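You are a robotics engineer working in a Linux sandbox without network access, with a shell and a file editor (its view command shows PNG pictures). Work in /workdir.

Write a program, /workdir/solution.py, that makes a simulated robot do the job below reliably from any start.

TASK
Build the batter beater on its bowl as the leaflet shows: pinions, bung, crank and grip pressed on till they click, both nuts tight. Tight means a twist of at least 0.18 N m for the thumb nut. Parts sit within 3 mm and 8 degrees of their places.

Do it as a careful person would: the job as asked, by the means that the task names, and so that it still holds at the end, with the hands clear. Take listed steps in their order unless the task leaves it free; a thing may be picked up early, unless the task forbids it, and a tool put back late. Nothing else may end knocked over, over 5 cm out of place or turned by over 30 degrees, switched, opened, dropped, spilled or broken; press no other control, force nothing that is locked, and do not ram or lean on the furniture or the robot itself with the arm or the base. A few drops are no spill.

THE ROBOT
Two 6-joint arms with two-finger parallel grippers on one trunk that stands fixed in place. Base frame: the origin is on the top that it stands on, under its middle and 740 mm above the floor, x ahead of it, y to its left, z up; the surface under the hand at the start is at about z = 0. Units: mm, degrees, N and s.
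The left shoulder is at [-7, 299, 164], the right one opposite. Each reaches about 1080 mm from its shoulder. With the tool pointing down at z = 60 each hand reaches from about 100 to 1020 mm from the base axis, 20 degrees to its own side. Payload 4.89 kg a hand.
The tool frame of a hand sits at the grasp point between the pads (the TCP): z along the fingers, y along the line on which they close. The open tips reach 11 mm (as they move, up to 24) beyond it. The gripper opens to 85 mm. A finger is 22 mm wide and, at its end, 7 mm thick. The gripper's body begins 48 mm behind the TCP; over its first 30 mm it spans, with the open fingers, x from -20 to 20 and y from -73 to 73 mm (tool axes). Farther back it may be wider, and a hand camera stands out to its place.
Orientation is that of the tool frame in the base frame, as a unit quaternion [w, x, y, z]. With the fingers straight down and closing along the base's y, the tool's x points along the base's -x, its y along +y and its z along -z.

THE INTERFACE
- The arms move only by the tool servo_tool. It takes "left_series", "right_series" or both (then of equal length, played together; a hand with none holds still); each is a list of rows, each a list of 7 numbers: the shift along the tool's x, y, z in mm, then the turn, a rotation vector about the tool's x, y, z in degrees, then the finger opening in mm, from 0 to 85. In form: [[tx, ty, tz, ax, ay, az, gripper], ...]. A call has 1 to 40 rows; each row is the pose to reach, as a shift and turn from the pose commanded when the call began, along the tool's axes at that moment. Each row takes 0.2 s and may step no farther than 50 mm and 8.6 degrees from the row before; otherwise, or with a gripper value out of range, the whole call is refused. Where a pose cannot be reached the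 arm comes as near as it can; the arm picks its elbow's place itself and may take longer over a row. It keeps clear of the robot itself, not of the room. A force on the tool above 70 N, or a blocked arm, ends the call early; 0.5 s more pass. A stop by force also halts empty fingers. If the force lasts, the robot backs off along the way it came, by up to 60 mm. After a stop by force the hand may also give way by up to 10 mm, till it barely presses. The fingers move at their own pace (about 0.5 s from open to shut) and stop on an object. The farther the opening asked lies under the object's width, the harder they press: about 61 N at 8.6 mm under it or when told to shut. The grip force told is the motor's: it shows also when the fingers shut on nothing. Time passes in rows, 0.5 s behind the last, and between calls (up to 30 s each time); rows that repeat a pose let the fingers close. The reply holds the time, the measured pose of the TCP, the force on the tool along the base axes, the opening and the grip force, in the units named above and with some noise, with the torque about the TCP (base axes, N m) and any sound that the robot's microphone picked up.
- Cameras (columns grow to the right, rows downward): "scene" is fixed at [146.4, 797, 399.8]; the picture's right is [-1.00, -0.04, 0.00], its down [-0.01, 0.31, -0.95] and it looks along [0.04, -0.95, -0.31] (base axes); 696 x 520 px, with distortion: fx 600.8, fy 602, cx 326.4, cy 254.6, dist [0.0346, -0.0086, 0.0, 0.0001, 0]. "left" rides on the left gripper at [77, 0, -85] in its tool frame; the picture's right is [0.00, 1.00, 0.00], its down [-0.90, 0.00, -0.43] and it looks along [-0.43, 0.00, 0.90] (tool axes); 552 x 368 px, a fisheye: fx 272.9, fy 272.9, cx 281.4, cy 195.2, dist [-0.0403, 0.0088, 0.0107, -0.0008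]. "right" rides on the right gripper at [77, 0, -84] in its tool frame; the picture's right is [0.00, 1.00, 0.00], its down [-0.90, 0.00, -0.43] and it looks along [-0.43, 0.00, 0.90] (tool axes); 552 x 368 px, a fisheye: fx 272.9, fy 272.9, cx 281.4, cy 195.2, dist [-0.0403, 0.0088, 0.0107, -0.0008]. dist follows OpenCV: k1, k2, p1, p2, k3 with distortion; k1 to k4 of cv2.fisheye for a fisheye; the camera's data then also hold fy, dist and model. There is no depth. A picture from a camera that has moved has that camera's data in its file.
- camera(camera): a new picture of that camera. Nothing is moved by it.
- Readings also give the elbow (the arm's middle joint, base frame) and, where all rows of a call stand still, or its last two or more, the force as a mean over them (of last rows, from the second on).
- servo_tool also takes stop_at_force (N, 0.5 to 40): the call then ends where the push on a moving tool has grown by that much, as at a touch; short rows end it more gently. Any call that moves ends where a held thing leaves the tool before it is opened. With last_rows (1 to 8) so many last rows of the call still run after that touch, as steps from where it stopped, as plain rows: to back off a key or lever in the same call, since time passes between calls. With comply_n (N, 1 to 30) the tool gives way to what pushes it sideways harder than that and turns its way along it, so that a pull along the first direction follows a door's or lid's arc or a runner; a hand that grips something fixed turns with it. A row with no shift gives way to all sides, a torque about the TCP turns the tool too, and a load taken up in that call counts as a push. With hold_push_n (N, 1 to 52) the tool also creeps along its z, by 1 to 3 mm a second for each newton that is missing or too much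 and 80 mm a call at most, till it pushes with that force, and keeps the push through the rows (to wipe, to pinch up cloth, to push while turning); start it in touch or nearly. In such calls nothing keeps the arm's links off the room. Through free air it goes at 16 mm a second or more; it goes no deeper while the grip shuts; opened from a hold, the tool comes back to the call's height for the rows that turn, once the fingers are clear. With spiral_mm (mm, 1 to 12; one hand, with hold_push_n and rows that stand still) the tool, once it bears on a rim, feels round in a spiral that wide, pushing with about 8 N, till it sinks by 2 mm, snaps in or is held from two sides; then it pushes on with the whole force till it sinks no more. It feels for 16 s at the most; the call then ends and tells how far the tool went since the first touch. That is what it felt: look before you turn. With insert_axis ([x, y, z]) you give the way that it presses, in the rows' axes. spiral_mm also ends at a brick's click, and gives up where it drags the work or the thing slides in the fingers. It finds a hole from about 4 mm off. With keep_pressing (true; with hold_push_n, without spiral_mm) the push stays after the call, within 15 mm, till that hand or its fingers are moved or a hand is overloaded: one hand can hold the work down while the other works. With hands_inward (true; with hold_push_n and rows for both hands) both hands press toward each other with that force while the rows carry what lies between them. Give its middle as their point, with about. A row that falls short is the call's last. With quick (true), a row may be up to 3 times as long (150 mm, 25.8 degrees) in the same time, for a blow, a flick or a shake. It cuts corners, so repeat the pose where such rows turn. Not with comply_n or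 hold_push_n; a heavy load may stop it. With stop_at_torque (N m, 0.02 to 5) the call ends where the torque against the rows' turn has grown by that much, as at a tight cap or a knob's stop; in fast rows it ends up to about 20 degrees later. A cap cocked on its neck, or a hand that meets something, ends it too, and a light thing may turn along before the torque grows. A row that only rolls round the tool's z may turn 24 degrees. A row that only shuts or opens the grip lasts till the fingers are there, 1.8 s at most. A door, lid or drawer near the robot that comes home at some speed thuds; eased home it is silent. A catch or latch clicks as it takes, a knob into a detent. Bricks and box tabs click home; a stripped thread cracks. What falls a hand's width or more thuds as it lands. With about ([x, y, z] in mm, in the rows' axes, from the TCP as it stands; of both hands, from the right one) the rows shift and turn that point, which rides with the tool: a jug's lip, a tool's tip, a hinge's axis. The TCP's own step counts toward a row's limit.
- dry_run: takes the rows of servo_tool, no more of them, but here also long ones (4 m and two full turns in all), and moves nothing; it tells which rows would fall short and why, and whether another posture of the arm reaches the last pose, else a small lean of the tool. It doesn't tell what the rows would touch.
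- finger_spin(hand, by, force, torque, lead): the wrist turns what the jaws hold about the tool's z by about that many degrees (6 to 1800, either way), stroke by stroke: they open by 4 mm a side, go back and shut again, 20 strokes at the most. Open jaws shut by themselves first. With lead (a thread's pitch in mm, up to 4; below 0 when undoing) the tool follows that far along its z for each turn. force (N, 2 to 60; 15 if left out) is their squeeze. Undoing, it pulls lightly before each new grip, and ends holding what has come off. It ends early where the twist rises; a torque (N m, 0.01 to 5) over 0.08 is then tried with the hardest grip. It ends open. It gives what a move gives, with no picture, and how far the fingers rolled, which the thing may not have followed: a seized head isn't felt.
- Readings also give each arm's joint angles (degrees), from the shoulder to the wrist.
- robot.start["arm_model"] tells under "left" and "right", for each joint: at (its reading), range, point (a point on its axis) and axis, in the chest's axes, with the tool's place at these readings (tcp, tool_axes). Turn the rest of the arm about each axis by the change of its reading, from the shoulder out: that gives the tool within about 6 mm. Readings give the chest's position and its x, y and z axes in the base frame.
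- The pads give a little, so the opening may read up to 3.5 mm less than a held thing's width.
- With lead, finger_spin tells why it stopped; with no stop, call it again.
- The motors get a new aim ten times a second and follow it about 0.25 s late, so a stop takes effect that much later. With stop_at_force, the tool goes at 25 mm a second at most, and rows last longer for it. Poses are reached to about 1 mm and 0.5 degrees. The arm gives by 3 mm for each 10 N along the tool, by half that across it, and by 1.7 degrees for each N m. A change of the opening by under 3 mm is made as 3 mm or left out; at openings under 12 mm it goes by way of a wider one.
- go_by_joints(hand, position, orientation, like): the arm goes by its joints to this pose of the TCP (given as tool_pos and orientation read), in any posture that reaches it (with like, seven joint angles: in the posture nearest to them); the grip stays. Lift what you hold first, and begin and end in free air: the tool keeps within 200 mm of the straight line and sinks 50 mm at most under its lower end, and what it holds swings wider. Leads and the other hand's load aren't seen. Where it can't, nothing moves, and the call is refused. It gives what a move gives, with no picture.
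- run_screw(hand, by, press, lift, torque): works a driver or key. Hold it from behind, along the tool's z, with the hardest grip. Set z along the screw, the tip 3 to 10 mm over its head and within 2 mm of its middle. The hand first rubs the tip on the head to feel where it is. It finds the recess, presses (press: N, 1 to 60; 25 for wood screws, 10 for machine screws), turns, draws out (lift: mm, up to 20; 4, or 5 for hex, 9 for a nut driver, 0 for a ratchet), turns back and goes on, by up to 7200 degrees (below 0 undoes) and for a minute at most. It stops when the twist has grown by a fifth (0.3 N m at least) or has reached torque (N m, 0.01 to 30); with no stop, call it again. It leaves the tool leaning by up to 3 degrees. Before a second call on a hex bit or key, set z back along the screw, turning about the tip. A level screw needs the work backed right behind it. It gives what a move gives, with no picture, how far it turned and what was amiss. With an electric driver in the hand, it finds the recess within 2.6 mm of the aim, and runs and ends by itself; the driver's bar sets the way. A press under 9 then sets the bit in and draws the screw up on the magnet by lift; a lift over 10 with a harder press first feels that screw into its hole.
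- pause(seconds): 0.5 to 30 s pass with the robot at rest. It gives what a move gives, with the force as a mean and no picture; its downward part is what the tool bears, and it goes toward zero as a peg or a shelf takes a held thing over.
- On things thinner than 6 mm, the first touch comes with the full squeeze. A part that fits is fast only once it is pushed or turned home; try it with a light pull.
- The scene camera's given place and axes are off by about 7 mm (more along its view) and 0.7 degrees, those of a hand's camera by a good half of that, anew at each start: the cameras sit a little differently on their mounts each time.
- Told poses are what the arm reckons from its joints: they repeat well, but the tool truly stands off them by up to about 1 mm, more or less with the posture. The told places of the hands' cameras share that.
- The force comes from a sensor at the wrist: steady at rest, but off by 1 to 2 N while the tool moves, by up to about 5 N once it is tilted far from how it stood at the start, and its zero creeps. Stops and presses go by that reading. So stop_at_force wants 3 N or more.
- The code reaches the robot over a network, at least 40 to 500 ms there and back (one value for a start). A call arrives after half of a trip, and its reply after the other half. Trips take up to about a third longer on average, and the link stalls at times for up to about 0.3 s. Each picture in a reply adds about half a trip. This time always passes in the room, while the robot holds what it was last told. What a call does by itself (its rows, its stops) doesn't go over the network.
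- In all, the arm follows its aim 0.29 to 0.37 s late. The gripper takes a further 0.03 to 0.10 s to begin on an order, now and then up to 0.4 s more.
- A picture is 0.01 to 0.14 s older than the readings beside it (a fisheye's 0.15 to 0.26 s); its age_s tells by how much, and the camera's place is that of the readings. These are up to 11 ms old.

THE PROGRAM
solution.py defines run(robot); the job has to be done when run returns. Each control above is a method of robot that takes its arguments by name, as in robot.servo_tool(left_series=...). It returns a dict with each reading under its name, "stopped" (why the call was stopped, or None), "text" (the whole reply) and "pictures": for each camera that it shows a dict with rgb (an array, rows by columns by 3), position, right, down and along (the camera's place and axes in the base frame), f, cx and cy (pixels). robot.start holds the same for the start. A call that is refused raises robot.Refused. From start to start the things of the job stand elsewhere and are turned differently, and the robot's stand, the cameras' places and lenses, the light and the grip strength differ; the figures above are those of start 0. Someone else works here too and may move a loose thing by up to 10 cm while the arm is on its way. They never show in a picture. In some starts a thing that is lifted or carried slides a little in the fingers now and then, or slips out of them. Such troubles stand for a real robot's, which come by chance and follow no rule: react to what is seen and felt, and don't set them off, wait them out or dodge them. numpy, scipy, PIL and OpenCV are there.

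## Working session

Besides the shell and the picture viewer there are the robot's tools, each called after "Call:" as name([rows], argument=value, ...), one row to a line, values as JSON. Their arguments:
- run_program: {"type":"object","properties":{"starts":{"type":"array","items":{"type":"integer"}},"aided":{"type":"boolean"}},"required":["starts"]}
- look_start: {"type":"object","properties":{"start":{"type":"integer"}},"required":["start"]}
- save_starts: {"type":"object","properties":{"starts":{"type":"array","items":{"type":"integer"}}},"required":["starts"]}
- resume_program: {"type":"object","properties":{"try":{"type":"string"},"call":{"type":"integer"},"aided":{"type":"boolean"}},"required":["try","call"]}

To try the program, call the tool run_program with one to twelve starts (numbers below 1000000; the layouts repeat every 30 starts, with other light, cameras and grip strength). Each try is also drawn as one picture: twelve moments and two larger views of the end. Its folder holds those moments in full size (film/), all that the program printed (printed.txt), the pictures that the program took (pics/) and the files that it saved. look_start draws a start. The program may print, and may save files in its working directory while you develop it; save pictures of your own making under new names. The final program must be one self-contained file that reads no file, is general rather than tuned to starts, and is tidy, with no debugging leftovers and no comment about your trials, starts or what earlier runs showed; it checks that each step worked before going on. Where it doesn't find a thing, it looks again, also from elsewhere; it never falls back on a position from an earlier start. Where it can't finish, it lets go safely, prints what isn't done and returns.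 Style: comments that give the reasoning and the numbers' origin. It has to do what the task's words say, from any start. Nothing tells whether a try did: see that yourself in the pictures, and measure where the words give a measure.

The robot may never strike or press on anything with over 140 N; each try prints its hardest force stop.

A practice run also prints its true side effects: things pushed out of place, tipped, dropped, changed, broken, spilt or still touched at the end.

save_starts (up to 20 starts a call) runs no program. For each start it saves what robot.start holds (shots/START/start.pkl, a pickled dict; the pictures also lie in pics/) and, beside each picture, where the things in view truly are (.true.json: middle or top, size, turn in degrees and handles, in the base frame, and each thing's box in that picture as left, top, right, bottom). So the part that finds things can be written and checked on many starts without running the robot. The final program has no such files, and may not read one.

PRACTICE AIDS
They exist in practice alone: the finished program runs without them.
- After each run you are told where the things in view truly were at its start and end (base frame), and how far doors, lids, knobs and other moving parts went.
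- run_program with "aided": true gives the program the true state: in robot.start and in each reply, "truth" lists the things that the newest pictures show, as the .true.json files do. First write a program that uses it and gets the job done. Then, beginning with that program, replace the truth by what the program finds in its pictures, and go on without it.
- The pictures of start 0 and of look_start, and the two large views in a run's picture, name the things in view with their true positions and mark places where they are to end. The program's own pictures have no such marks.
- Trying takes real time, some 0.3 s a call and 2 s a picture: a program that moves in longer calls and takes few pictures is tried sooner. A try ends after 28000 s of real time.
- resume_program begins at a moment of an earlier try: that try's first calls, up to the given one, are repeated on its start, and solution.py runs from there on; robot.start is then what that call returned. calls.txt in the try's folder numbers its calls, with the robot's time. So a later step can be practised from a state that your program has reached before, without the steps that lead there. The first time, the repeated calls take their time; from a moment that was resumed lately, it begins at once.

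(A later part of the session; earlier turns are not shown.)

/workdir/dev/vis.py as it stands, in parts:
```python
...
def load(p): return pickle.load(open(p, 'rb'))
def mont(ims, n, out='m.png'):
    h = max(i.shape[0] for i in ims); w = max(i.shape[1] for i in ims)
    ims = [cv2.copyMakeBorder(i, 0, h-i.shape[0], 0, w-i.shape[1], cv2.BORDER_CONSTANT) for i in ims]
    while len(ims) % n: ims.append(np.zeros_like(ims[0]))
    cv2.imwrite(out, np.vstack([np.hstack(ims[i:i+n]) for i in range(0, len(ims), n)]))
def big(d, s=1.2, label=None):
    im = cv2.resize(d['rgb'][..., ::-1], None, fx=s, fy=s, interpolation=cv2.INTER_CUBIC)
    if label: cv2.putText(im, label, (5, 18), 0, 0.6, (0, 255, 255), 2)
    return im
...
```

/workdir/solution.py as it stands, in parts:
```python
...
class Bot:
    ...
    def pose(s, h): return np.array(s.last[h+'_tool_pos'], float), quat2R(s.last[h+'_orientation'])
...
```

Call:
run_program(starts=[0], aided=true)

```text
start 0: the program ran to its end; ended at 79 s after 60 calls; force stops 0; side effects: none; picture: runs/009_start0/film.png
truly, at the start (base frame, mm): whisking bowl middle [153.0, -13.0, 44.0], turned -88.0 degrees; wire whisk head middle [192.0, 245.0, 64.0], turned -90.0 degrees; wire whisk head middle [192.0, 155.0, 64.0], turned -90.0 degrees; gear deck middle [52.0, 200.0, 39.0], turned -90.0 degrees; bridge post middle [121.0, -164.0, 24.0], turned -90.0 degrees; bridge post middle [121.0, -230.0, 24.0], turned -90.0 degrees; gear washer middle [121.0, -296.0, 15.0], turned -90.0 degrees; drive gear middle [188.0, -168.0, 38.0], turned -90.0 degrees; gear bridge middle [262.0, 200.0, 15.0], turned 0.0 degrees; small pinion middle [63.0, -164.0, 15.0], turned -90.0 degrees; thumb nut middle [5.0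, -296.0, 17.0], turned -90.0 degrees; small pinion middle [63.0, -230.0, 15.0], turned -90.0 degrees; thumb nut middle [63.0, -296.0, 17.0], turned -90.0 degrees; beater crank middle [258.0, -204.0, 22.0], turned -90.0 degrees; crank grip middle [185.0, -238.0, 27.0], turned -90.0 degrees; filler bung middle [185.0, -298.0, 19.0], turned -90.0 degrees
truly, at the end (base frame, mm): whisking bowl middle [152.0, -13.0, 44.0], turned -88.0 degrees; wire whisk head middle [151.0, 21.0, 59.0], turned -88.0 degrees; wire whisk head middle [154.0, -47.0, 59.0], turned -88.0 degrees; gear deck middle [52.0, 200.0, 39.0], turned -90.0 degrees; beater bush middle [5.0, -164.0, 17.0], turned -90.0 degrees; bridge post middle [121.0, -164.0, 24.0], turned -90.0 degrees; beater bush middle [5.0, -230.0, 17.0], turned -90.0 degrees; bridge post middle [121.0, -230.0, 24.0], turned -90.0 degrees; gear washer middle [121.0, -296.0, 15.0], turned -90.0 degrees; drive gear middle [188.0, -168.0, 38.0], turned -90.0 degrees; gear bridge middle [262.0, 200.0, 15.0], turned 0.0 degrees; small pinion middle [63.0, -164.0, 15.0], turned -90.0 degrees; thumb nut middle [5.0, -296.0, 17.0], turned -90.0 degrees; small pinion middle [63.0, -230.0, 15.0], turned -90.0 degrees; thumb nut middle [63.0, -296.0, 17.0], turned -90.0 degrees; beater crank middle [258.0, -204.0, 22.0], turned -90.0 degrees
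k head', 'centre': [151.0, 21.0, 59.0], 'size': [49.0, 44.0, 108.0], 'yaw': -88.0, 'tilt': 0, 'foot_top_z': [5.0, 112.0]}
   TRUTH {'name': 'wire whisk head', 'centre': [154.0, -47.0, 59.0], 'size': [49.0, 44.0, 108.0], 'yaw': -88.0, 'tilt': 0, 'foot_top_z': [5.0, 112.0]}
go right [151.8  21.  170. ]
    {'time_s': 73.1, 'tool_pos': [151.8, 20.9, 170.5], 'orientation': [0.001, 0.719, -0.695, -0.001], 'force': [-0.5, -1.0, -0.4], 'moment': [0.13, -0.07, -0.01], 'finger_gap': 30.4, 'gripper_force': 0.0, 'joint angles': [60.9, -2.7, 0.0, 119.4, 116.7, 89.9, -31.1]}
   TRUTH {'name': 'whisking bowl', 'centre': [152.0, -13.0, 44.0], 'size': [140.0, 140.0, 88.0], 'yaw': -88.0, 'tilt': 0, 'foot_top_z': [0.0, 88.0]}
   TRUTH {'name': 'wire whisk head', 'centre': [151.0, 21.0, 59.0], 'size': [49.0, 44.0, 108.0], 'yaw': -88.0, 'tilt': 0, 'foot_top_z': [5.0, 112.0]}
   TRUTH {'name': 'wire whisk head', 'centre': [154.0, -47.0, 59.0], 'size': [49.0, 44.0, 108.0], 'yaw': -88.0, 'tilt': 0, 'foot_top_z': [5.0, 112.0]}
go right [153.  37. 170.]
    {'time_s': 74.7, 'tool_pos': [152.5, 37.1, 168.9], 'orientation': [-0.002, 0.71, -0.704, 0.003], 'force': [-1.3, -1.4, -0.8], 'moment': [0.21, -0.19, 0.01], 'finger_gap': 30.4, 'gripper_force': 0.0, 'joint angles': [62.1, -0.3, 0.0, 117.3, 117.1, 90.4, -28.4]}
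   TRUTH {'name': 'whisking bowl', 'centre': [152.0, -13.0, 44.0], 'size': [140.0, 140.0, 88.0], 'yaw': -88.0, 'tilt': 0, 'foot_top_z': [0.0, 88.0]}
   TRUTH {'name': 'wire whisk head', 'centre': [151.0, 21.0, 59.0], 'size': [49.0, 44.0, 108.0], 'yaw': -88.0, 'tilt': 0, 'foot_top_z': [5.0, 112.0]}
   TRUTH {'name': 'wire whisk head', 'centre': [154.0, -47.0, 59.0], 'size': [49.0, 44.0, 108.0], 'yaw': -88.0, 'tilt': 0, 'foot_top_z': [5.0, 112.0]}
go right [103. -13. 190.]
    {'time_s': 78.6, 'tool_pos': [102.9, -13.0, 190.2], 'orientation': [-0.004, 1.0, -0.002, 0.0], 'force': [-0.9, -0.3, -0.1], 'moment': [0.06, -0.13, 0.0], 'finger_gap': 30.4, 'gripper_force': 0.2, 'joint angles': [64.8, -10.5, 0.0, 123.0, 112.9, 89.8, -115.0]}
   TRUTH {'name': 'whisking bowl', 'centre': [152.0, -13.0, 44.0], 'size': [140.0, 140.0, 88.0], 'yaw': -88.0, 'tilt': 0, 'foot_top_z': [0.0, 88.0]}
   TRUTH {'name': 'wire whisk head', 'centre': [151.0, 21.0, 59.0], 'size': [49.0, 44.0, 108.0], 'yaw': -88.0, 'tilt': 0, 'foot_top_z': [5.0, 112.0]}
   TRUTH {'name': 'wire whisk head', 'centre': [154.0, -47.0, 59.0], 'size': [49.0, 44.0, 108.0], 'yaw': -88.0, 'tilt': 0, 'foot_top_z': [5.0, 112.0]}
```

```bash
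cd /workdir && cat > dev/show.py <<'E'
import sys, re
t = open(sys.argv[1]+'/printed.txt').read()
t = re.sub(r", 'joint angles': \[[^\]]*\]", '', t); t = re.sub(r"'size': \[[^\]]*\], ", '', t)
t = t.replace("'", '').replace('tool_pos: ', 'p').replace('orientation: ', 'q').replace('force: ', 'F').replace('moment: ', 'M').replace('finger_gap: ', 'gap ').replace('gripper_F', 'gf ').replace('time_s: ', 't').replace('name: ', '').replace('centre: ', '').replace('foot_top_z: ', 'z').replace(', ', ' ')
t = re.sub(r'\n    \{', ' {', t)
if len(sys.argv) > 2 and 'q' in sys.argv[2]: t = re.sub(r' q\[[^\]]*\]', '', t)
print(t)
E
python3 dev/show.py runs/009_start0 q | cut -c1-330 | sed -n 7,75p
cat > /tmp/a.py <<'E'
import sys; sys.path.insert(0,'dev')
from vis import *
mont([big(load(f'runs/009_start0/{n}.pkl'),1.0,n) for n in 'w0_hover w0_shut w0_up w0_over w0_in w0_done w1_over wboth wboth2'.split()],3,'m.png')
E
python3 /tmp/a.py
```

```text
go right [153  20 170] {t17.2 p[153.0 20.6 170.3] F[-0.2 0.1 0.0] M[-0.01 -0.02 0.0] gap 85.2 gf 0.0}
   TRUTH {whisking bowl [153.0 -13.0 44.0] yaw: -88.0 tilt: 0 z[0.0 88.0]}
go right [192 155 170] {t19.4 p[192.9 154.8 169.7] F[-0.3 -0.8 -0.4] M[0.13 -0.05 -0.01] gap 34.0 gf 0.1}
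   TRUTH {whisking bowl [153.0 -13.0 44.0] yaw: -88.0 tilt: 0 z[0.0 88.0]}
   TRUTH {wire whisk head [192.0 245.0 64.0] yaw: -90.0 tilt: 0 z[10.0 118.0]}
   TRUTH {wire whisk head [192.0 155.0 64.0] yaw: -90.0 tilt: 0 z[10.0 118.0]}
go right [192. 155. 125.] {t21.3 p[192.0 155.1 125.9] F[-1.1 -0.2 -0.3] M[0.03 -0.17 -0.01] gap 34.0 gf 0.0}
go right [192. 155.  99.] {t22.7 p[192.1 155.2 98.7] F[-1.2 -0.4 -0.3] M[0.06 -0.15 0.0] gap 34.0 gf 0.0}
still right 0 {} {t24.5 p[192.2 155.2 99.1] F[-0.5 -0.8 0.1] mean F[-0.69 -0.76 -0.16] M[0.12 -0.18 0.0] gap 12.8 gf 60.6}
   TRUTH {whisking bowl [153.0 -13.0 44.0] yaw: -88.0 tilt: 0 z[0.0 88.0]}
   TRUTH {wire whisk head [192.0 245.0 64.0] yaw: -90.0 tilt: 0 z[10.0 118.0]}
   TRUTH {wire whisk head [191.0 155.0 64.0] yaw: -90.0 tilt: 0 z[10.0 118.0]}
go right [192. 155. 120.] {t26.6 p[191.7 155.2 120.2] F[-0.9 -0.9 -1.2] M[0.13 -0.13 -0.01] gap 12.8 gf 61.1}
go right [192. 155. 200.] {t27.9 p[191.7 155.0 200.0] F[-0.8 -1.3 -1.2] M[0.2 -0.1 0.0] gap 12.8 gf 60.3}
   TRUTH {whisking bowl [153.0 -13.0 44.0] yaw: -88.0 tilt: 0 z[0.0 88.0]}
   TRUTH {wire whisk head [192.0 245.0 64.0] yaw: -90.0 tilt: 0 z[10.0 118.0]}
   TRUTH {wire whisk head [191.0 155.0 165.0] yaw: -90.0 tilt: 0 z[111.0 218.0]}
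go right [154.2 -47.  200. ] {t30.5 p[154.7 -47.0 199.7] F[-0.6 -0.7 -0.9] M[0.08 -0.09 0.0] gap 12.8 gf 60.9}
go right [154.2 -47.  130. ] {t31.9 p[153.9 -47.8 129.9] F[-1.0 -0.8 -0.4] M[0.11 -0.14 0.02] gap 12.8 gf 60.7}
   TRUTH {whisking bowl [153.0 -13.0 44.0] yaw: -88.0 tilt: 0 z[0.0 88.0]}
   TRUTH {wire whisk head [192.0 245.0 64.0] yaw: -90.0 tilt: 0 z[10.0 118.0]}
   TRUTH {wire whisk head [153.0 -48.0 95.0] yaw: -88.0 tilt: 0 z[41.0 148.0]}
go right [154.2 -47.  108. ] {t33.8 p[155.1 -46.4 107.8] F[-1.4 -0.8 -0.1] M[0.12 -0.19 0.01] gap 12.8 gf 61.1}
go right [154.2 -47.  104. ] {t35.1 p[153.9 -46.6 104.5] F[0.2 -0.6 -1.1] M[0.06 -0.09 0.01] gap 12.8 gf 61.1}
go right [154.2 -47.  101. ] {t36.5 p[154.3 -47.3 101.3] F[-0.7 -0.4 -0.9] M[0.13 -0.19 -0.01] gap 12.8 gf 60.7}
go right [154.2 -47.   98. ] {t37.8 p[153.9 -47.2 97.2] F[-0.9 -0.8 -0.5] M[0.22 -0.09 0.0] gap 12.8 gf 60.2}
go right [154.2 -47.   95. ] {t39.2 p[153.8 -47.4 95.0] F[-1.1 -0.7 -0.5] M[0.11 -0.15 0.0] gap 12.8 gf 60.7}
go right [154.2 -47.   92. ] {stopped: "stopped in row 2 (right hand): the force on the tool changed by as much as was asked; the commanded pose now lies on the rows line as far along as the tool got" t40.7 p[155.0 -46.2 94.0] F[-0.9 -1.0 0.3] M[0.11 -0.17 0.01] gap 12.8 gf 60.5 stopped in row 2 (right hand): "the force on the t
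t40.7
left_p[-128.1 240.8 680.7]
left_q[-0.001 0.707 0.707 -0.003]
left_F[-0.1 -0.3 -0.4]
left_M[0.04 -0.03 -0.01]
left_gap 85.2
left_gf 0.0
left_joint angles: [105.0 -10.1 0.0 39.9 30.0 89.7 14.9]
left_elbow: [71.9 494.1 582.0]
right_p[155.0 -46.2 94.0]
right_q[0.002 0.719 -0.695 -0.001]
right_F[-0.9 -1.0 0.3]
right_M[0.11 -0.17 0.01]
right_gap 12.8
right_gf 60.5
right_joint angles: [55.3 -5.3 0.0 135.0 129.5 89.8 -36.6]
right_elbow: [32.1 -448.0 586.8]
right joints allow a turn about the tools z of: [210.0 -130.0]
chest position: [-0.0 -0.2 164.0]
chest axes: [[1.0 0.0 0.0] [0.0 1.0 0.0] [0.0 0.0 1.0]]
stopped in row 2 (right hand): the force on the tool changed by as much as was asked; the commanded pose now lies on the rows line as far along as the tool got
   TRUTH {whisking bowl [152.0 -13.0 44.0] yaw: -88.0 tilt: 0 z[0.0 88.0]}
   TRUTH {wire whisk head [192.0 245.0 64.0] yaw: -90.0 tilt: 0 z[10.0 118.0]}
   TRUTH {wire whisk head [154.0 -46.0 59.0] yaw: -88.0 tilt: 1 z[5.0 113.0]}
still right 30 {} {t42.5 p[155.0 -46.2 94.0] F[-1.0 -0.9 0.1] mean F[-0.95 -0.98 0.09] M[0.13 -0.16 0.01] gap 30.4 gf 0.1}
   TRUTH {whisking bowl [152.0 -13.0 44.0] yaw: -88.0 tilt: 0 z[0.0 88.0]}
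   TRUTH {wire whisk head [192.0 245.0 64.0] yaw: -90.0 tilt: 0 z[10.0 118.0]}
   TRUTH {wire whisk head [154.0 -47.0 59.0] yaw: -88.0 tilt: 0 z[5.0 112.0]}
go right [154.2 -47.  170. ] {t44.4 p[153.6 -47.1 169.8] F[0.0 -0.4 -1.0] M[0.06 -0.01 -0.01] gap 30.4 gf 0.1}
   TRUTH {whisking bowl [152.0 -13.0 44.0] yaw: -88.0 tilt: 0 z[0.0 88.0]}
   TRUTH {wire whisk head [192.0 245.0 64.0] yaw: -90.0 tilt: 0 z[10.0 118.0]}
   TRUTH {wire whisk head [154.0 -47.0 59.0] yaw: -88.0 tilt: 0 z[5.0 112.0]}
go right [192 245 170] {t47.4 p[191.6 245.4 169.5] F[-2.1 -1.0 0.0] M[0.14 -0.31 -0.01] gap 34.3 gf 0.1}
   TRUTH {whisking bowl [152.0 -13.0 44.0] yaw: -88.0 tilt: 0 z[0.0 88.0]}
   TRUTH {wire whisk head [192.0 245.0 64.0] yaw: -90.0 tilt: 0 z[10.0 118.0]}
   TRUTH {wire whisk head [154.0 -47.0 59.0] yaw: -88.0 tilt: 0 z[5.0 112.0]}
go right [192. 245. 125.] {t49.3 p[191.7 244.9 125.2] F[-1.3 -0.9 0.2] M[0.12 -0.18 0.02] gap 34.3 gf 0.1}
go right [192. 245.  99.] {t50.6 p[192.4 245.1 99.6] F[-1.0 -1.0 0.4] M[0.15 -0.13 0.0] gap 34.3 gf 0.1}
still right 0 {} {t52.8 p[192.3 244.9 99.6] F[-1.1 -1.3 2.3] mean F[-1.19 -1.18 1.31] M[0.15 -0.12 0.0] gap 12.8 gf 60.7}
   TRUTH {whisking bowl [152.0 -13.0 44.0] yaw: -88.0 tilt: 0 z[0.0 88.0]}
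   TRUTH {wire whisk head [191.0 245.0 64.0] yaw: -90.0 tilt: 0 z[10.0 118.0]}
```

View /workdir/m.png

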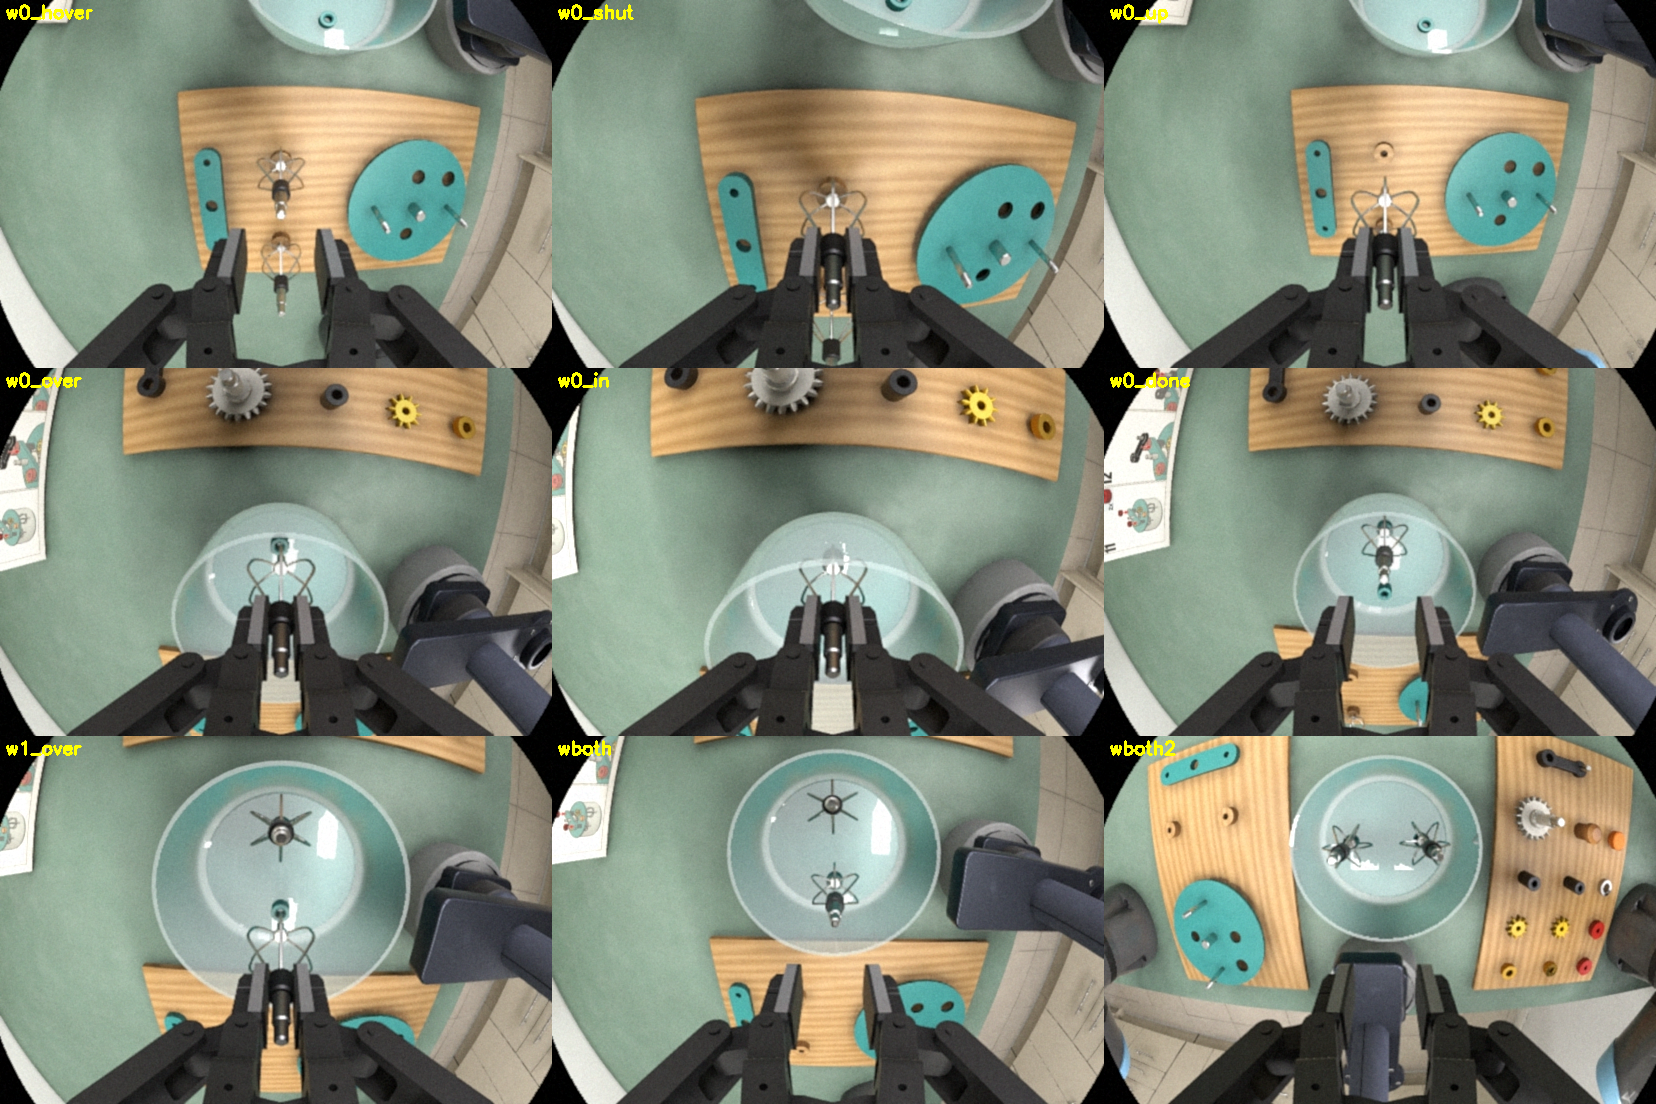

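```bash
cd /workdir && cat > dev/base2.py <<'E'
import math, time, pickle
import numpy as np, cv2
from scipy.spatial.transform import Rotation as Rot

def quat2R(q): return Rot.from_quat([q[1], q[2], q[3], q[0]]).as_matrix()
DOWN = np.diag([-1., 1., -1.])
def att(a): return Rot.from_euler('ZYX', [a[0], -a[1], a[2]], degrees=True).as_matrix() @ DOWN
def angles(R, near):
    y, p, r = Rot.from_matrix(R @ DOWN).as_euler('ZYX', degrees=True)
    return np.array([near+(y-near+180) % 360-180, -p, r])
def unit(a): return np.array([math.cos(math.radians(a)), math.sin(math.radians(a))])
SKIP = ('text', 'pictures', 'truth', 'chest axes', 'chest position', 'stopped')
class Arm:
    def __init__(s, robot, h, yaw=0):
        s.r, s.h = robot, h; s.aim = np.array([0, 0, 0, yaw, 0, 0.]); s.things = []
        s.read(robot.start); s.aim = s.pose.copy(); s.opening = 0. if robot.start[h+'_gripper_force'] > 10 else min(85., s.gap)
    def read(s, rep):
        h = s.h; s.rep = rep
        s.pose = np.r_[rep[h+'_tool_pos'], angles(quat2R(rep[h+'_orientation']), s.aim[3])]
        s.gap = rep[h+'_finger_gap']; s.F = np.array(rep[h+'_force']); s.M = np.array(rep[h+'_moment']); return rep
    def show(s, what):
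        rep, h = s.rep, s.h
        extra = {k: v for k, v in rep.items() if k not in SKIP and not k.startswith(('left_', 'right_', 'time')) and 'allow a turn' not in k}
        print(f"{rep['time_s']:.1f} {h[0]} {what} err", np.round(s.pose-s.aim, 1).tolist(), 'F', s.F.tolist(), 'M', s.M.tolist(), 'gap', s.gap, rep[h+'_gripper_force'], extra or '', ('STOP '+rep['stopped']) if rep['stopped'] and not extra else '')
    def path(s, way, step, turn=8.):
        out = []; a = s.aim
        for w in way:
            b = np.r_[w, a[len(w):]].astype(float)
            n = max(1, math.ceil(np.linalg.norm(b[:3]-a[:3])/step), math.ceil(np.linalg.norm(b[3:]-a[3:])/turn))
            out += [a+(b-a)*i/n for i in range(1, n+1)]; a = b
        return out
    def rows(s, path):
        R0 = att(s.aim[3:])
        return [[*map(float, R0.T @ (q[:3]-s.aim[:3])), *map(float, Rot.from_matrix(R0.T @ att(q[3:])).as_rotvec(degrees=True)), float(s.opening)] for q in path]
    def go(s, *way, grip=None, step=40., turn=8., hold=0, **kw):
        if grip is not None: s.opening = grip
        path = s.path(way, step, turn); path += [path[-1]]*hold
        while path:
            n = min(40, next((i for i, q in enumerate(path) if abs(q[3]-s.aim[3]) > 170), 40))
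            part, path = path[:n], path[n:]; a = s.aim
            rep = s.read(s.r.servo_tool(**{s.h+'_series': s.rows(part)}, **kw)); s.aim = part[-1]
            if 'hold_push_n' in kw or 'comply_n' in kw:
                s.show(f'press {np.round(s.pose, 1).tolist()} {kw}')
                if 'spiral_mm' in kw or 'comply_n' in kw: s.aim = s.pose.copy()
                else: s.aim[2] = s.pose[2]
                continue
            if rep['stopped']:
                d = s.aim-a; s.aim = a+d*np.clip((s.pose-a) @ d/max(d @ d, 1e-9), 0, 1); path = []
            s.show(f'go {np.round(s.aim, 1).tolist()}')
        return rep
    def z(s, z, **kw): return s.go([*s.aim[:2], z], **kw)
    def still(s, n=1, **kw): return s.go(s.aim, hold=n-1, **kw)
    def to(s, xy, z, **kw):
        e = s.pose-s.aim
        return s.go([xy[0]-0.7*e[0], xy[1]-0.7*e[1], z], **kw)
    def can(s, *way):
        t = s.r.dry_run(**{s.h+'_series': s.rows(s.path(way, 80, 30))})['text']; return t.startswith('every')
    def snap(s, name, show=()):
        rep = s.r.camera(camera=s.h); d = dict(rep['pictures'][s.h]); s.read(rep)
        d['tool'] = s.pose[:3], att(s.pose[3:]); d['gap'] = s.gap
        t = d['truth'] = rep.get('truth'); s.things = (t['things'] if isinstance(t, dict) else t) or []
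        pickle.dump(d, open(name+'.pkl', 'wb'))
        for x in s.things:
            if any(k in x['name'] for k in show) and (x['centre'][2] > 60 or x['name'] == 'whisking bowl' or np.hypot(*(s.pose[:2]-x['centre'][:2])) < 30):
                print('      T', x['name'], x['centre'], 'yaw', x['yaw'], 'tilt', x['tilt'], x['foot_top_z'], {k: v for k, v in x.items() if k not in ('name', 'centre', 'yaw', 'tilt', 'foot_top_z', 'size', 'box')} or '')
    def truth(s, name, near=None):
        c = [t for t in s.things if name in t['name']]
        if near is not None: c.sort(key=lambda t: np.hypot(t['centre'][0]-near[0], t['centre'][1]-near[1]))
        return c[0]
    def park(s):
        k = 1 if s.h == 'left' else -1
        s.go([170, 110*k, 480, -90*k, 0, 0], [100, 120*k, 620], [-20, 170*k, 680], [-130, 240*k, 680])
    def unpark(s):
        k = 1 if s.h == 'left' else -1
        s.go([-20, 170*k, 680, -90*k, 0, 0], [100, 120*k, 620], [170, 110*k, 480])
E
cat > dev/a2.py <<'E'
def run(robot):
    r = Arm(robot, 'right', 180); l = Arm(robot, 'left', -90)
    r.snap('x'); bowl = r.truth('bowl'); B = np.array(bowl['centre'][:2])+[1, 0]; by = bowl['yaw']
    D = np.array([53., 200])
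    r.go([103, 100, 200, 180, 0, 0], [*D, 130], grip=30); r.snap('d_hover', ['deck'])
    r.to(D, 80); r.to(D, 50, step=15); r.snap('d_open')
    r.still(grip=0); r.snap('d_shut', ['deck'])
    r.z(70, step=10); r.z(185); r.snap('d_up', ['deck'])
    r.go([153, 150, 185], [*B, 185, by+270]); r.snap('d_over', ['deck', 'bowl'])
    r.to(B, 160); r.snap('d_over2', ['deck', 'bowl']); r.to(B, 135, step=10, stop_at_force=5)
    for z in (130, 126, 123, 120, 117):
        if r.z(z, step=2, stop_at_force=5)['stopped']: break
    r.snap('d_in', ['deck', 'bowl', 'whisk'])
    r.still(grip=26); r.snap('d_rel', ['deck', 'bowl', 'whisk'])
    r.z(200); r.snap('d_done', ['deck', 'bowl', 'whisk'])
    r.go([170, -60, 260, 90]); r.park(); l.unpark()
    l.go([200, 0, 300, -90], [B[0], B[1]-50, 200], grip=40); l.snap('cal0', ['deck'])
    l.go([B[0]-35, B[1]-35, 230, -135]); l.snap('cal1')
    l.go([B[0]-50, B[1], 180, -180]); l.snap('cal2')
    l.go([B[0]-10, B[1]+10, 180, -215]); l.snap('cal3')
    l.go([B[0]+10, B[1]-10, 180, -60]); l.snap('cal4')
    l.go([130, -230, 200, -90]); l.snap('board')
E
cat dev/base2.py dev/a2.py > solution.py; python3 -c "import solution"; tail -3 runs/009_start0/calls.txt
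```

```text
58 75.1 s camera
59 78.6 s servo_tool
60 78.9 s camera
```

Call:
resume_program(try="runs/009_start0", call=60, aided=true)

```text
start 0: the program crashed; ended at 80 s after 1 calls; force stops 0; side effects: none; picture: runs/010_start0/film.png
truly, at the start (base frame, mm): whisking bowl middle [153.0, -13.0, 44.0], turned -88.0 degrees; wire whisk head middle [192.0, 245.0, 64.0], turned -90.0 degrees; wire whisk head middle [192.0, 155.0, 64.0], turned -90.0 degrees; gear deck middle [52.0, 200.0, 39.0], turned -90.0 degrees; bridge post middle [121.0, -164.0, 24.0], turned -90.0 degrees; bridge post middle [121.0, -230.0, 24.0], turned -90.0 degrees; gear washer middle [121.0, -296.0, 15.0], turned -90.0 degrees; drive gear middle [188.0, -168.0, 38.0], turned -90.0 degrees; gear bridge middle [262.0, 200.0, 15.0], turned 0.0 degrees; small pinion middle [63.0, -164.0, 15.0], turned -90.0 degrees; thumb nut middle [5.0, -296.0, 17.0], turned -90.0 degrees; small pinion middle [63.0, -230.0, 15.0], turned -90.0 degrees; thumb nut middle [63.0, -296.0, 17.0], turned -90.0 degrees; beater crank middle [258.0, -204.0, 22.0], turned -90.0 degrees; crank grip middle [185.0, -238.0, 27.0], turned -90.0 degrees; filler bung middle [185.0, -298.0, 19.0], turned -90.0 degrees
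truly, at the end (base frame, mm): whisking bowl middle [152.0, -13.0, 44.0], turned -88.0 degrees; wire whisk head middle [151.0, 21.0, 59.0], turned -88.0 degrees; wire whisk head middle [154.0, -47.0, 59.0], turned -88.0 degrees; gear deck middle [52.0, 200.0, 39.0], turned -90.0 degrees; beater bush middle [5.0, -164.0, 17.0], turned -90.0 degrees; bridge post middle [121.0, -164.0, 24.0], turned -90.0 degrees; beater bush middle [5.0, -230.0, 17.0], turned -90.0 degrees; bridge post middle [121.0, -230.0, 24.0], turned -90.0 degrees; gear washer middle [121.0, -296.0, 15.0], turned -90.0 degrees; drive gear middle [188.0, -168.0, 38.0], turned -90.0 degrees; gear bridge middle [262.0, 200.0, 15.0], turned 0.0 degrees; small pinion middle [63.0, -164.0, 15.0], turned -90.0 degrees; thumb nut middle [5.0, -296.0, 17.0], turned -90.0 degrees; small pinion middle [63.0, -230.0, 15.0], turned -90.0 degrees; thumb nut middle [63.0, -296.0, 17.0], turned -90.0 degrees; beater crank middle [258.0, -204.0, 22.0], turned -90.0 degrees
Traceback (most recent call last):
  File "solution.py", line 78, in run
    r.snap('x'); bowl = r.truth('bowl'); B = np.array(bowl['centre'][:2])+[1, 0]; by = bowl['yaw']
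    ~~~~~~^^^^^
  File "solution.py", line 59, in snap
    rep = s.r.camera(camera=s.h); d = dict(rep['pictures'][s.h]); s.read(rep)
                                                                  ~~~~~~^^^^^
  File "solution.py", line 19, in read
    s.pose = np.r_[rep[h+'_tool_pos'], angles(quat2R(rep[h+'_orientation']), s.aim[3])]
                   ~~~^^^^^^^^^^^^^^^
KeyError: 'right_tool_pos'
```

```bash
cd /workdir && sed -i "s/d = dict(rep\['pictures'\]\[s.h\]); s.read(rep)/d = dict(rep['pictures'][s.h])/" dev/base2.py && cat dev/base2.py dev/a2.py > solution.py
```

```text
(no output)
```

Call:
resume_program(try="runs/009_start0", call=60, aided=true)

```text
start 0: the program ran to its end; ended at 140 s after 41 calls; force stops 0; side effects: none; picture: runs/011_start0/film.png
truly, at the start (base frame, mm): whisking bowl middle [153.0, -13.0, 44.0], turned -88.0 degrees; wire whisk head middle [192.0, 245.0, 64.0], turned -90.0 degrees; wire whisk head middle [192.0, 155.0, 64.0], turned -90.0 degrees; gear deck middle [52.0, 200.0, 39.0], turned -90.0 degrees; bridge post middle [121.0, -164.0, 24.0], turned -90.0 degrees; bridge post middle [121.0, -230.0, 24.0], turned -90.0 degrees; gear washer middle [121.0, -296.0, 15.0], turned -90.0 degrees; drive gear middle [188.0, -168.0, 38.0], turned -90.0 degrees; gear bridge middle [262.0, 200.0, 15.0], turned 0.0 degrees; small pinion middle [63.0, -164.0, 15.0], turned -90.0 degrees; thumb nut middle [5.0, -296.0, 17.0], turned -90.0 degrees; small pinion middle [63.0, -230.0, 15.0], turned -90.0 degrees; thumb nut middle [63.0, -296.0, 17.0], turned -90.0 degrees; beater crank middle [258.0, -204.0, 22.0], turned -90.0 degrees; crank grip middle [185.0, -238.0, 27.0], turned -90.0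 degrees; filler bung middle [185.0, -298.0, 19.0], turned -90.0 degrees
truly, at the end (base frame, mm): whisking bowl middle [155.0, -13.0, 44.0], turned -88.0 degrees; wire whisk head middle [154.0, 20.0, 59.0], turned -87.0 degrees; wire whisk head middle [156.0, -47.0, 59.0], turned -89.0 degrees; gear deck middle [156.0, -14.0, 109.0], turned -88.0 degrees; beater bush middle [5.0, -164.0, 17.0], turned -90.0 degrees; bridge post middle [121.0, -164.0, 24.0], turned -90.0 degrees; beater bush middle [5.0, -230.0, 17.0], turned -90.0 degrees; bridge post middle [121.0, -230.0, 24.0], turned -90.0 degrees; gear washer middle [121.0, -296.0, 15.0], turned -90.0 degrees; drive gear middle [188.0, -168.0, 38.0], turned -90.0 degrees; gear bridge middle [262.0, 200.0, 15.0], turned 0.0 degrees; small pinion middle [63.0, -164.0, 15.0], turned -90.0 degrees; thumb nut middle [5.0, -296.0, 17.0], turned -90.0 degrees; small pinion middle [63.0, -230.0, 15.0], turned -90.0 degrees; thumb nut middle [63.0, -296.0, 17.0], turned -90.0 degrees; beater crank middle [258.0, -204.0, 22.0], turned -90.0 degrees
0, -0.1, 0.2, 0.5] F [-1.4, -0.6, -1.7] M [0.1, -0.21, 0.01] gap 12.1 60.1  
104.8 r go [152.9, -12.8, 119.0, 182.0, 0.0, 0.0] err [0.2, -0.2, 0.0, -0.1, 0.1, 0.2] F [-1.2, -1.2, -0.2] M [0.25, -0.2, 0.0] gap 12.1 60.9 {'stopped in row 2 (right hand)': "the force on the tool changed by as much as was asked; the commanded pose now lies on the row's line, as far along as the tool got"} 
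      T whisking bowl [152.0, -13.0, 44.0] yaw -88.0 tilt 0 [0.0, 88.0] 
      T gear deck [152.0, -13.0, 109.0] yaw -88.0 tilt 0 [80.0, 138.0] 
106.7 r go [152.9, -12.8, 119.0, 182.0, 0.0, 0.0] err [0.2, -0.2, 0.0, -0.1, 0.1, 0.2] F [-1.1, -0.6, -0.5] M [0.09, -0.16, 0.0] gap 25.7 0.2  
      T whisking bowl [155.0, -13.0, 44.0] yaw -88.0 tilt 0 [0.0, 88.0] 
      T gear deck [156.0, -14.0, 109.0] yaw -88.0 tilt 0 [80.0, 138.0] 
108.8 r go [152.9, -12.8, 200.0, 182.0, 0.0, 0.0] err [0.0, -0.3, 0.5, -0.1, 0.0, 0.1] F [-0.7, -0.9, -1.1] M [0.14, -0.1, -0.02] gap 25.7 0.1  
      T whisking bowl [155.0, -13.0, 44.0] yaw -88.0 tilt 0 [0.0, 88.0] 
      T gear deck [156.0, -14.0, 109.0] yaw -88.0 tilt 0 [80.0, 138.0] 
112.7 r go [170.0, -60.0, 260.0, 90.0, 0.0, 0.0] err [-0.2, 0.3, 0.1, -0.2, -0.0, 0.2] F [-1.0, -0.1, -1.5] M [0.01, -0.14, -0.02] gap 25.7 0.0  
117.3 r go [-130.0, -240.0, 680.0, 90.0, 0.0, 0.0] err [1.0, 3.3, 2.0, -0.2, -0.2, -0.0] F [-1.6, -0.3, -0.2] M [0.06, -0.24, 0.0] gap 25.7 0.0  
120.8 l go [170.0, 110.0, 480.0, -90.0, 0.0, 0.0] err [-0.2, -0.2, -0.9, 0.0, 0.1, -0.2] F [-0.2, -0.1, 0.2] M [0.0, -0.04, -0.01] gap 85.2 0.0  
123.8 l go [153.0, -63.0, 200.0, -90.0, 0.0, 0.0] err [-1.0, -0.1, -0.2, 0.0, -0.2, 0.0] F [0.1, -0.2, 0.3] M [0.02, 0.01, 0.02] gap 40.5 0.0  
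      T gear deck [156.0, -14.0, 109.0] yaw -88.0 tilt 0 [80.0, 138.0] 
126.4 l go [118.0, -48.0, 230.0, -135.0, 0.0, 0.0] err [-1.2, -0.7, -0.5, 0.0, 0.1, 0.3] F [0.1, -0.2, -0.2] M [0.04, 0.02, -0.02] gap 40.5 0.0  
129.1 l go [103.0, -13.0, 180.0, -180.0, 0.0, 0.0] err [-0.7, -0.5, 0.2, 0.1, 0.2, 0.1] F [-0.3, -0.5, 0.3] M [0.09, -0.05, -0.02] gap 40.5 0.1  
131.6 l go [143.0, -3.0, 180.0, -215.0, 0.0, 0.0] err [-1.0, -0.3, -0.3, -0.2, 0.2, 0.2] F [-0.8, -0.4, 0.1] M [0.02, -0.13, -0.03] gap 40.5 0.0  
137.1 l go [163.0, -23.0, 180.0, -60.0, 0.0, 0.0] err [-0.6, -0.4, -0.4, -0.0, -0.0, 0.0] F [-0.3, 0.0, 0.1] M [-0.01, -0.05, 0.0] gap 40.5 0.0  
139.8 l go [130.0, -230.0, 200.0, -90.0, 0.0, 0.0] err [-1.7, -0.6, -0.1, 0.0, -0.0, 0.2] F [-0.5, -0.1, -0.3] M [0.01, -0.07, -0.02] gap 40.5 0.1
```

```bash
cd /workdir && cut -c1-200 runs/011_start0/printed.txt | head -32
cat > dev/m.py <<'E'
import sys; sys.path.insert(0,'/workdir/dev')
from vis import *
run, n, s, *names = sys.argv[1:]
import glob
run = glob.glob(f'/workdir/runs/{run}*')[0]
mont([big(load(f'{run}/{k}.pkl'),float(s),k) for k in names],int(n),'/workdir/m.png')
E
python3 dev/m.py 011 3 1 d_hover d_open d_shut d_up d_over2 d_in d_rel d_done cal0 cal1 cal2 board
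```

```text
81.9 r go [53.0, 200.0, 130.0, 180.0, 0.0, 0.0] err [0.8, 0.3, -1.1, -0.2, -0.1, 0.2] F [-1.7, -1.0, -0.6] M [0.15, -0.24, 0.0] gap 30.4 0.1  
      T gear deck [52.0, 200.0, 39.0] yaw -90.0 tilt 0 [10.0, 68.0] 
83.8 r go [52.4, 199.8, 80.0, 180.0, 0.0, 0.0] err [0.6, -0.1, -1.2, -0.2, -0.0, 0.3] F [-0.2, -0.7, -0.3] M [0.1, -0.04, 0.0] gap 30.4 0.0  
85.3 r go [52.6, 200.1, 50.0, 180.0, 0.0, 0.0] err [0.6, -0.8, -1.1, -0.2, -0.0, 0.3] F [-0.9, -1.2, -0.3] M [0.17, -0.13, 0.01] gap 30.4 0.1  
87.2 r go [52.6, 200.1, 50.0, 180.0, 0.0, 0.0] err [0.6, -0.9, -1.0, -0.2, -0.0, 0.2] F [-0.7, -1.4, -0.2] M [0.22, -0.11, -0.01] gap 12.1 60.6  
      T gear deck [52.0, 199.0, 39.0] yaw -90.0 tilt 0 [10.0, 68.0] 
89.0 r go [52.6, 200.1, 70.0, 180.0, 0.0, 0.0] err [0.3, -0.4, -1.2, -0.2, -0.0, 0.3] F [-1.1, -0.7, -1.7] M [0.1, -0.16, -0.02] gap 12.1 61.1  
90.5 r go [52.6, 200.1, 185.0, 180.0, 0.0, 0.0] err [0.7, 0.2, -1.0, -0.2, -0.0, 0.5] F [-1.2, -1.1, -1.7] M [0.17, -0.18, 0.01] gap 12.1 60.8  
      T gear deck [52.0, 200.0, 174.0] yaw -90.0 tilt 0 [145.0, 203.0] 
93.5 r go [153.0, -13.0, 185.0, 182.0, 0.0, 0.0] err [0.3, -0.5, -0.4, -0.1, 0.2, 0.5] F [-0.7, -0.7, -1.7] M [0.09, -0.08, 0.01] gap 12.1 60.8  
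      T whisking bowl [152.0, -13.0, 44.0] yaw -88.0 tilt 0 [0.0, 88.0] 
      T gear deck [152.0, -13.0, 174.0] yaw -88.0 tilt 0 [145.0, 204.0] 
95.1 r go [152.8, -12.6, 160.0, 182.0, 0.0, 0.0] err [0.2, -0.2, -0.4, -0.1, 0.2, 0.5] F [-0.6, -0.9, -1.3] M [0.12, -0.08, 0.02] gap 12.1 61.1  
      T whisking bowl [152.0, -13.0, 44.0] yaw -88.0 tilt 0 [0.0, 88.0] 
      T gear deck [152.0, -13.0, 150.0] yaw -88.0 tilt 0 [120.0, 179.0] 
97.6 r go [152.9, -12.8, 135.0, 182.0, 0.0, 0.0] err [0.2, -0.2, -0.3, -0.1, 0.2, 0.5] F [-0.5, -0.9, -1.5] M [0.11, -0.08, 0.0] gap 12.1 60.4  
99.2 r go [152.9, -12.8, 130.0, 182.0, 0.0, 0.0] err [0.2, -0.4, -0.1, -0.1, 0.2, 0.5] F [-1.0, -0.6, -1.2] M [0.08, -0.15, 0.01] gap 12.1 60.5  
100.5 r go [152.9, -12.8, 126.0, 182.0, 0.0, 0.0] err [0.0, -0.1, -0.2, -0.1, 0.2, 0.5] F [-0.8, -1.0, -2.1] M [0.14, -0.11, 0.01] gap 12.1 61.1  
101.9 r go [152.9, -12.8, 123.0, 182.0, 0.0, 0.0] err [0.3, -0.4, 0.1, -0.1, 0.2, 0.5] F [-1.1, -1.2, -2.0] M [0.18, -0.15, 0.0] gap 12.1 61.0  
103.3 r go [152.9, -12.8, 120.0, 182.0, 0.0, 0.0] err [0.2, -0.3, 0.0, -0.1, 0.2, 0.5] F [-1.4, -0.6, -1.7] M [0.1, -0.21, 0.01] gap 12.1 60.1  
104.8 r go [152.9, -12.8, 119.0, 182.0, 0.0, 0.0] err [0.2, -0.2, 0.0, -0.1, 0.1, 0.2] F [-1.2, -1.2, -0.2] M [0.25, -0.2, 0.0] gap 12.1 60.9 {'stopped in row 2 (right hand)': "the force on the tool c
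      T whisking bowl [152.0, -13.0, 44.0] yaw -88.0 tilt 0 [0.0, 88.0] 
      T gear deck [152.0, -13.0, 109.0] yaw -88.0 tilt 0 [80.0, 138.0] 
106.7 r go [152.9, -12.8, 119.0, 182.0, 0.0, 0.0] err [0.2, -0.2, 0.0, -0.1, 0.1, 0.2] F [-1.1, -0.6, -0.5] M [0.09, -0.16, 0.0] gap 25.7 0.2  
      T whisking bowl [155.0, -13.0, 44.0] yaw -88.0 tilt 0 [0.0, 88.0] 
      T gear deck [156.0, -14.0, 109.0] yaw -88.0 tilt 0 [80.0, 138.0] 
108.8 r go [152.9, -12.8, 200.0, 182.0, 0.0, 0.0] err [0.0, -0.3, 0.5, -0.1, 0.0, 0.1] F [-0.7, -0.9, -1.1] M [0.14, -0.1, -0.02] gap 25.7 0.1  
      T whisking bowl [155.0, -13.0, 44.0] yaw -88.0 tilt 0 [0.0, 88.0] 
      T gear deck [156.0, -14.0, 109.0] yaw -88.0 tilt 0 [80.0, 138.0] 
112.7 r go [170.0, -60.0, 260.0, 90.0, 0.0, 0.0] err [-0.2, 0.3, 0.1, -0.2, -0.0, 0.2] F [-1.0, -0.1, -1.5] M [0.01, -0.14, -0.02] gap 25.7 0.0  
117.3 r go [-130.0, -240.0, 680.0, 90.0, 0.0, 0.0] err [1.0, 3.3, 2.0, -0.2, -0.2, -0.0] F [-1.6, -0.3, -0.2] M [0.06, -0.24, 0.0] gap 25.7 0.0  
120.8 l go [170.0, 110.0, 480.0, -90.0, 0.0, 0.0] err [-0.2, -0.2, -0.9, 0.0, 0.1, -0.2] F [-0.2, -0.1, 0.2] M [0.0, -0.04, -0.01] gap 85.2 0.0  
```

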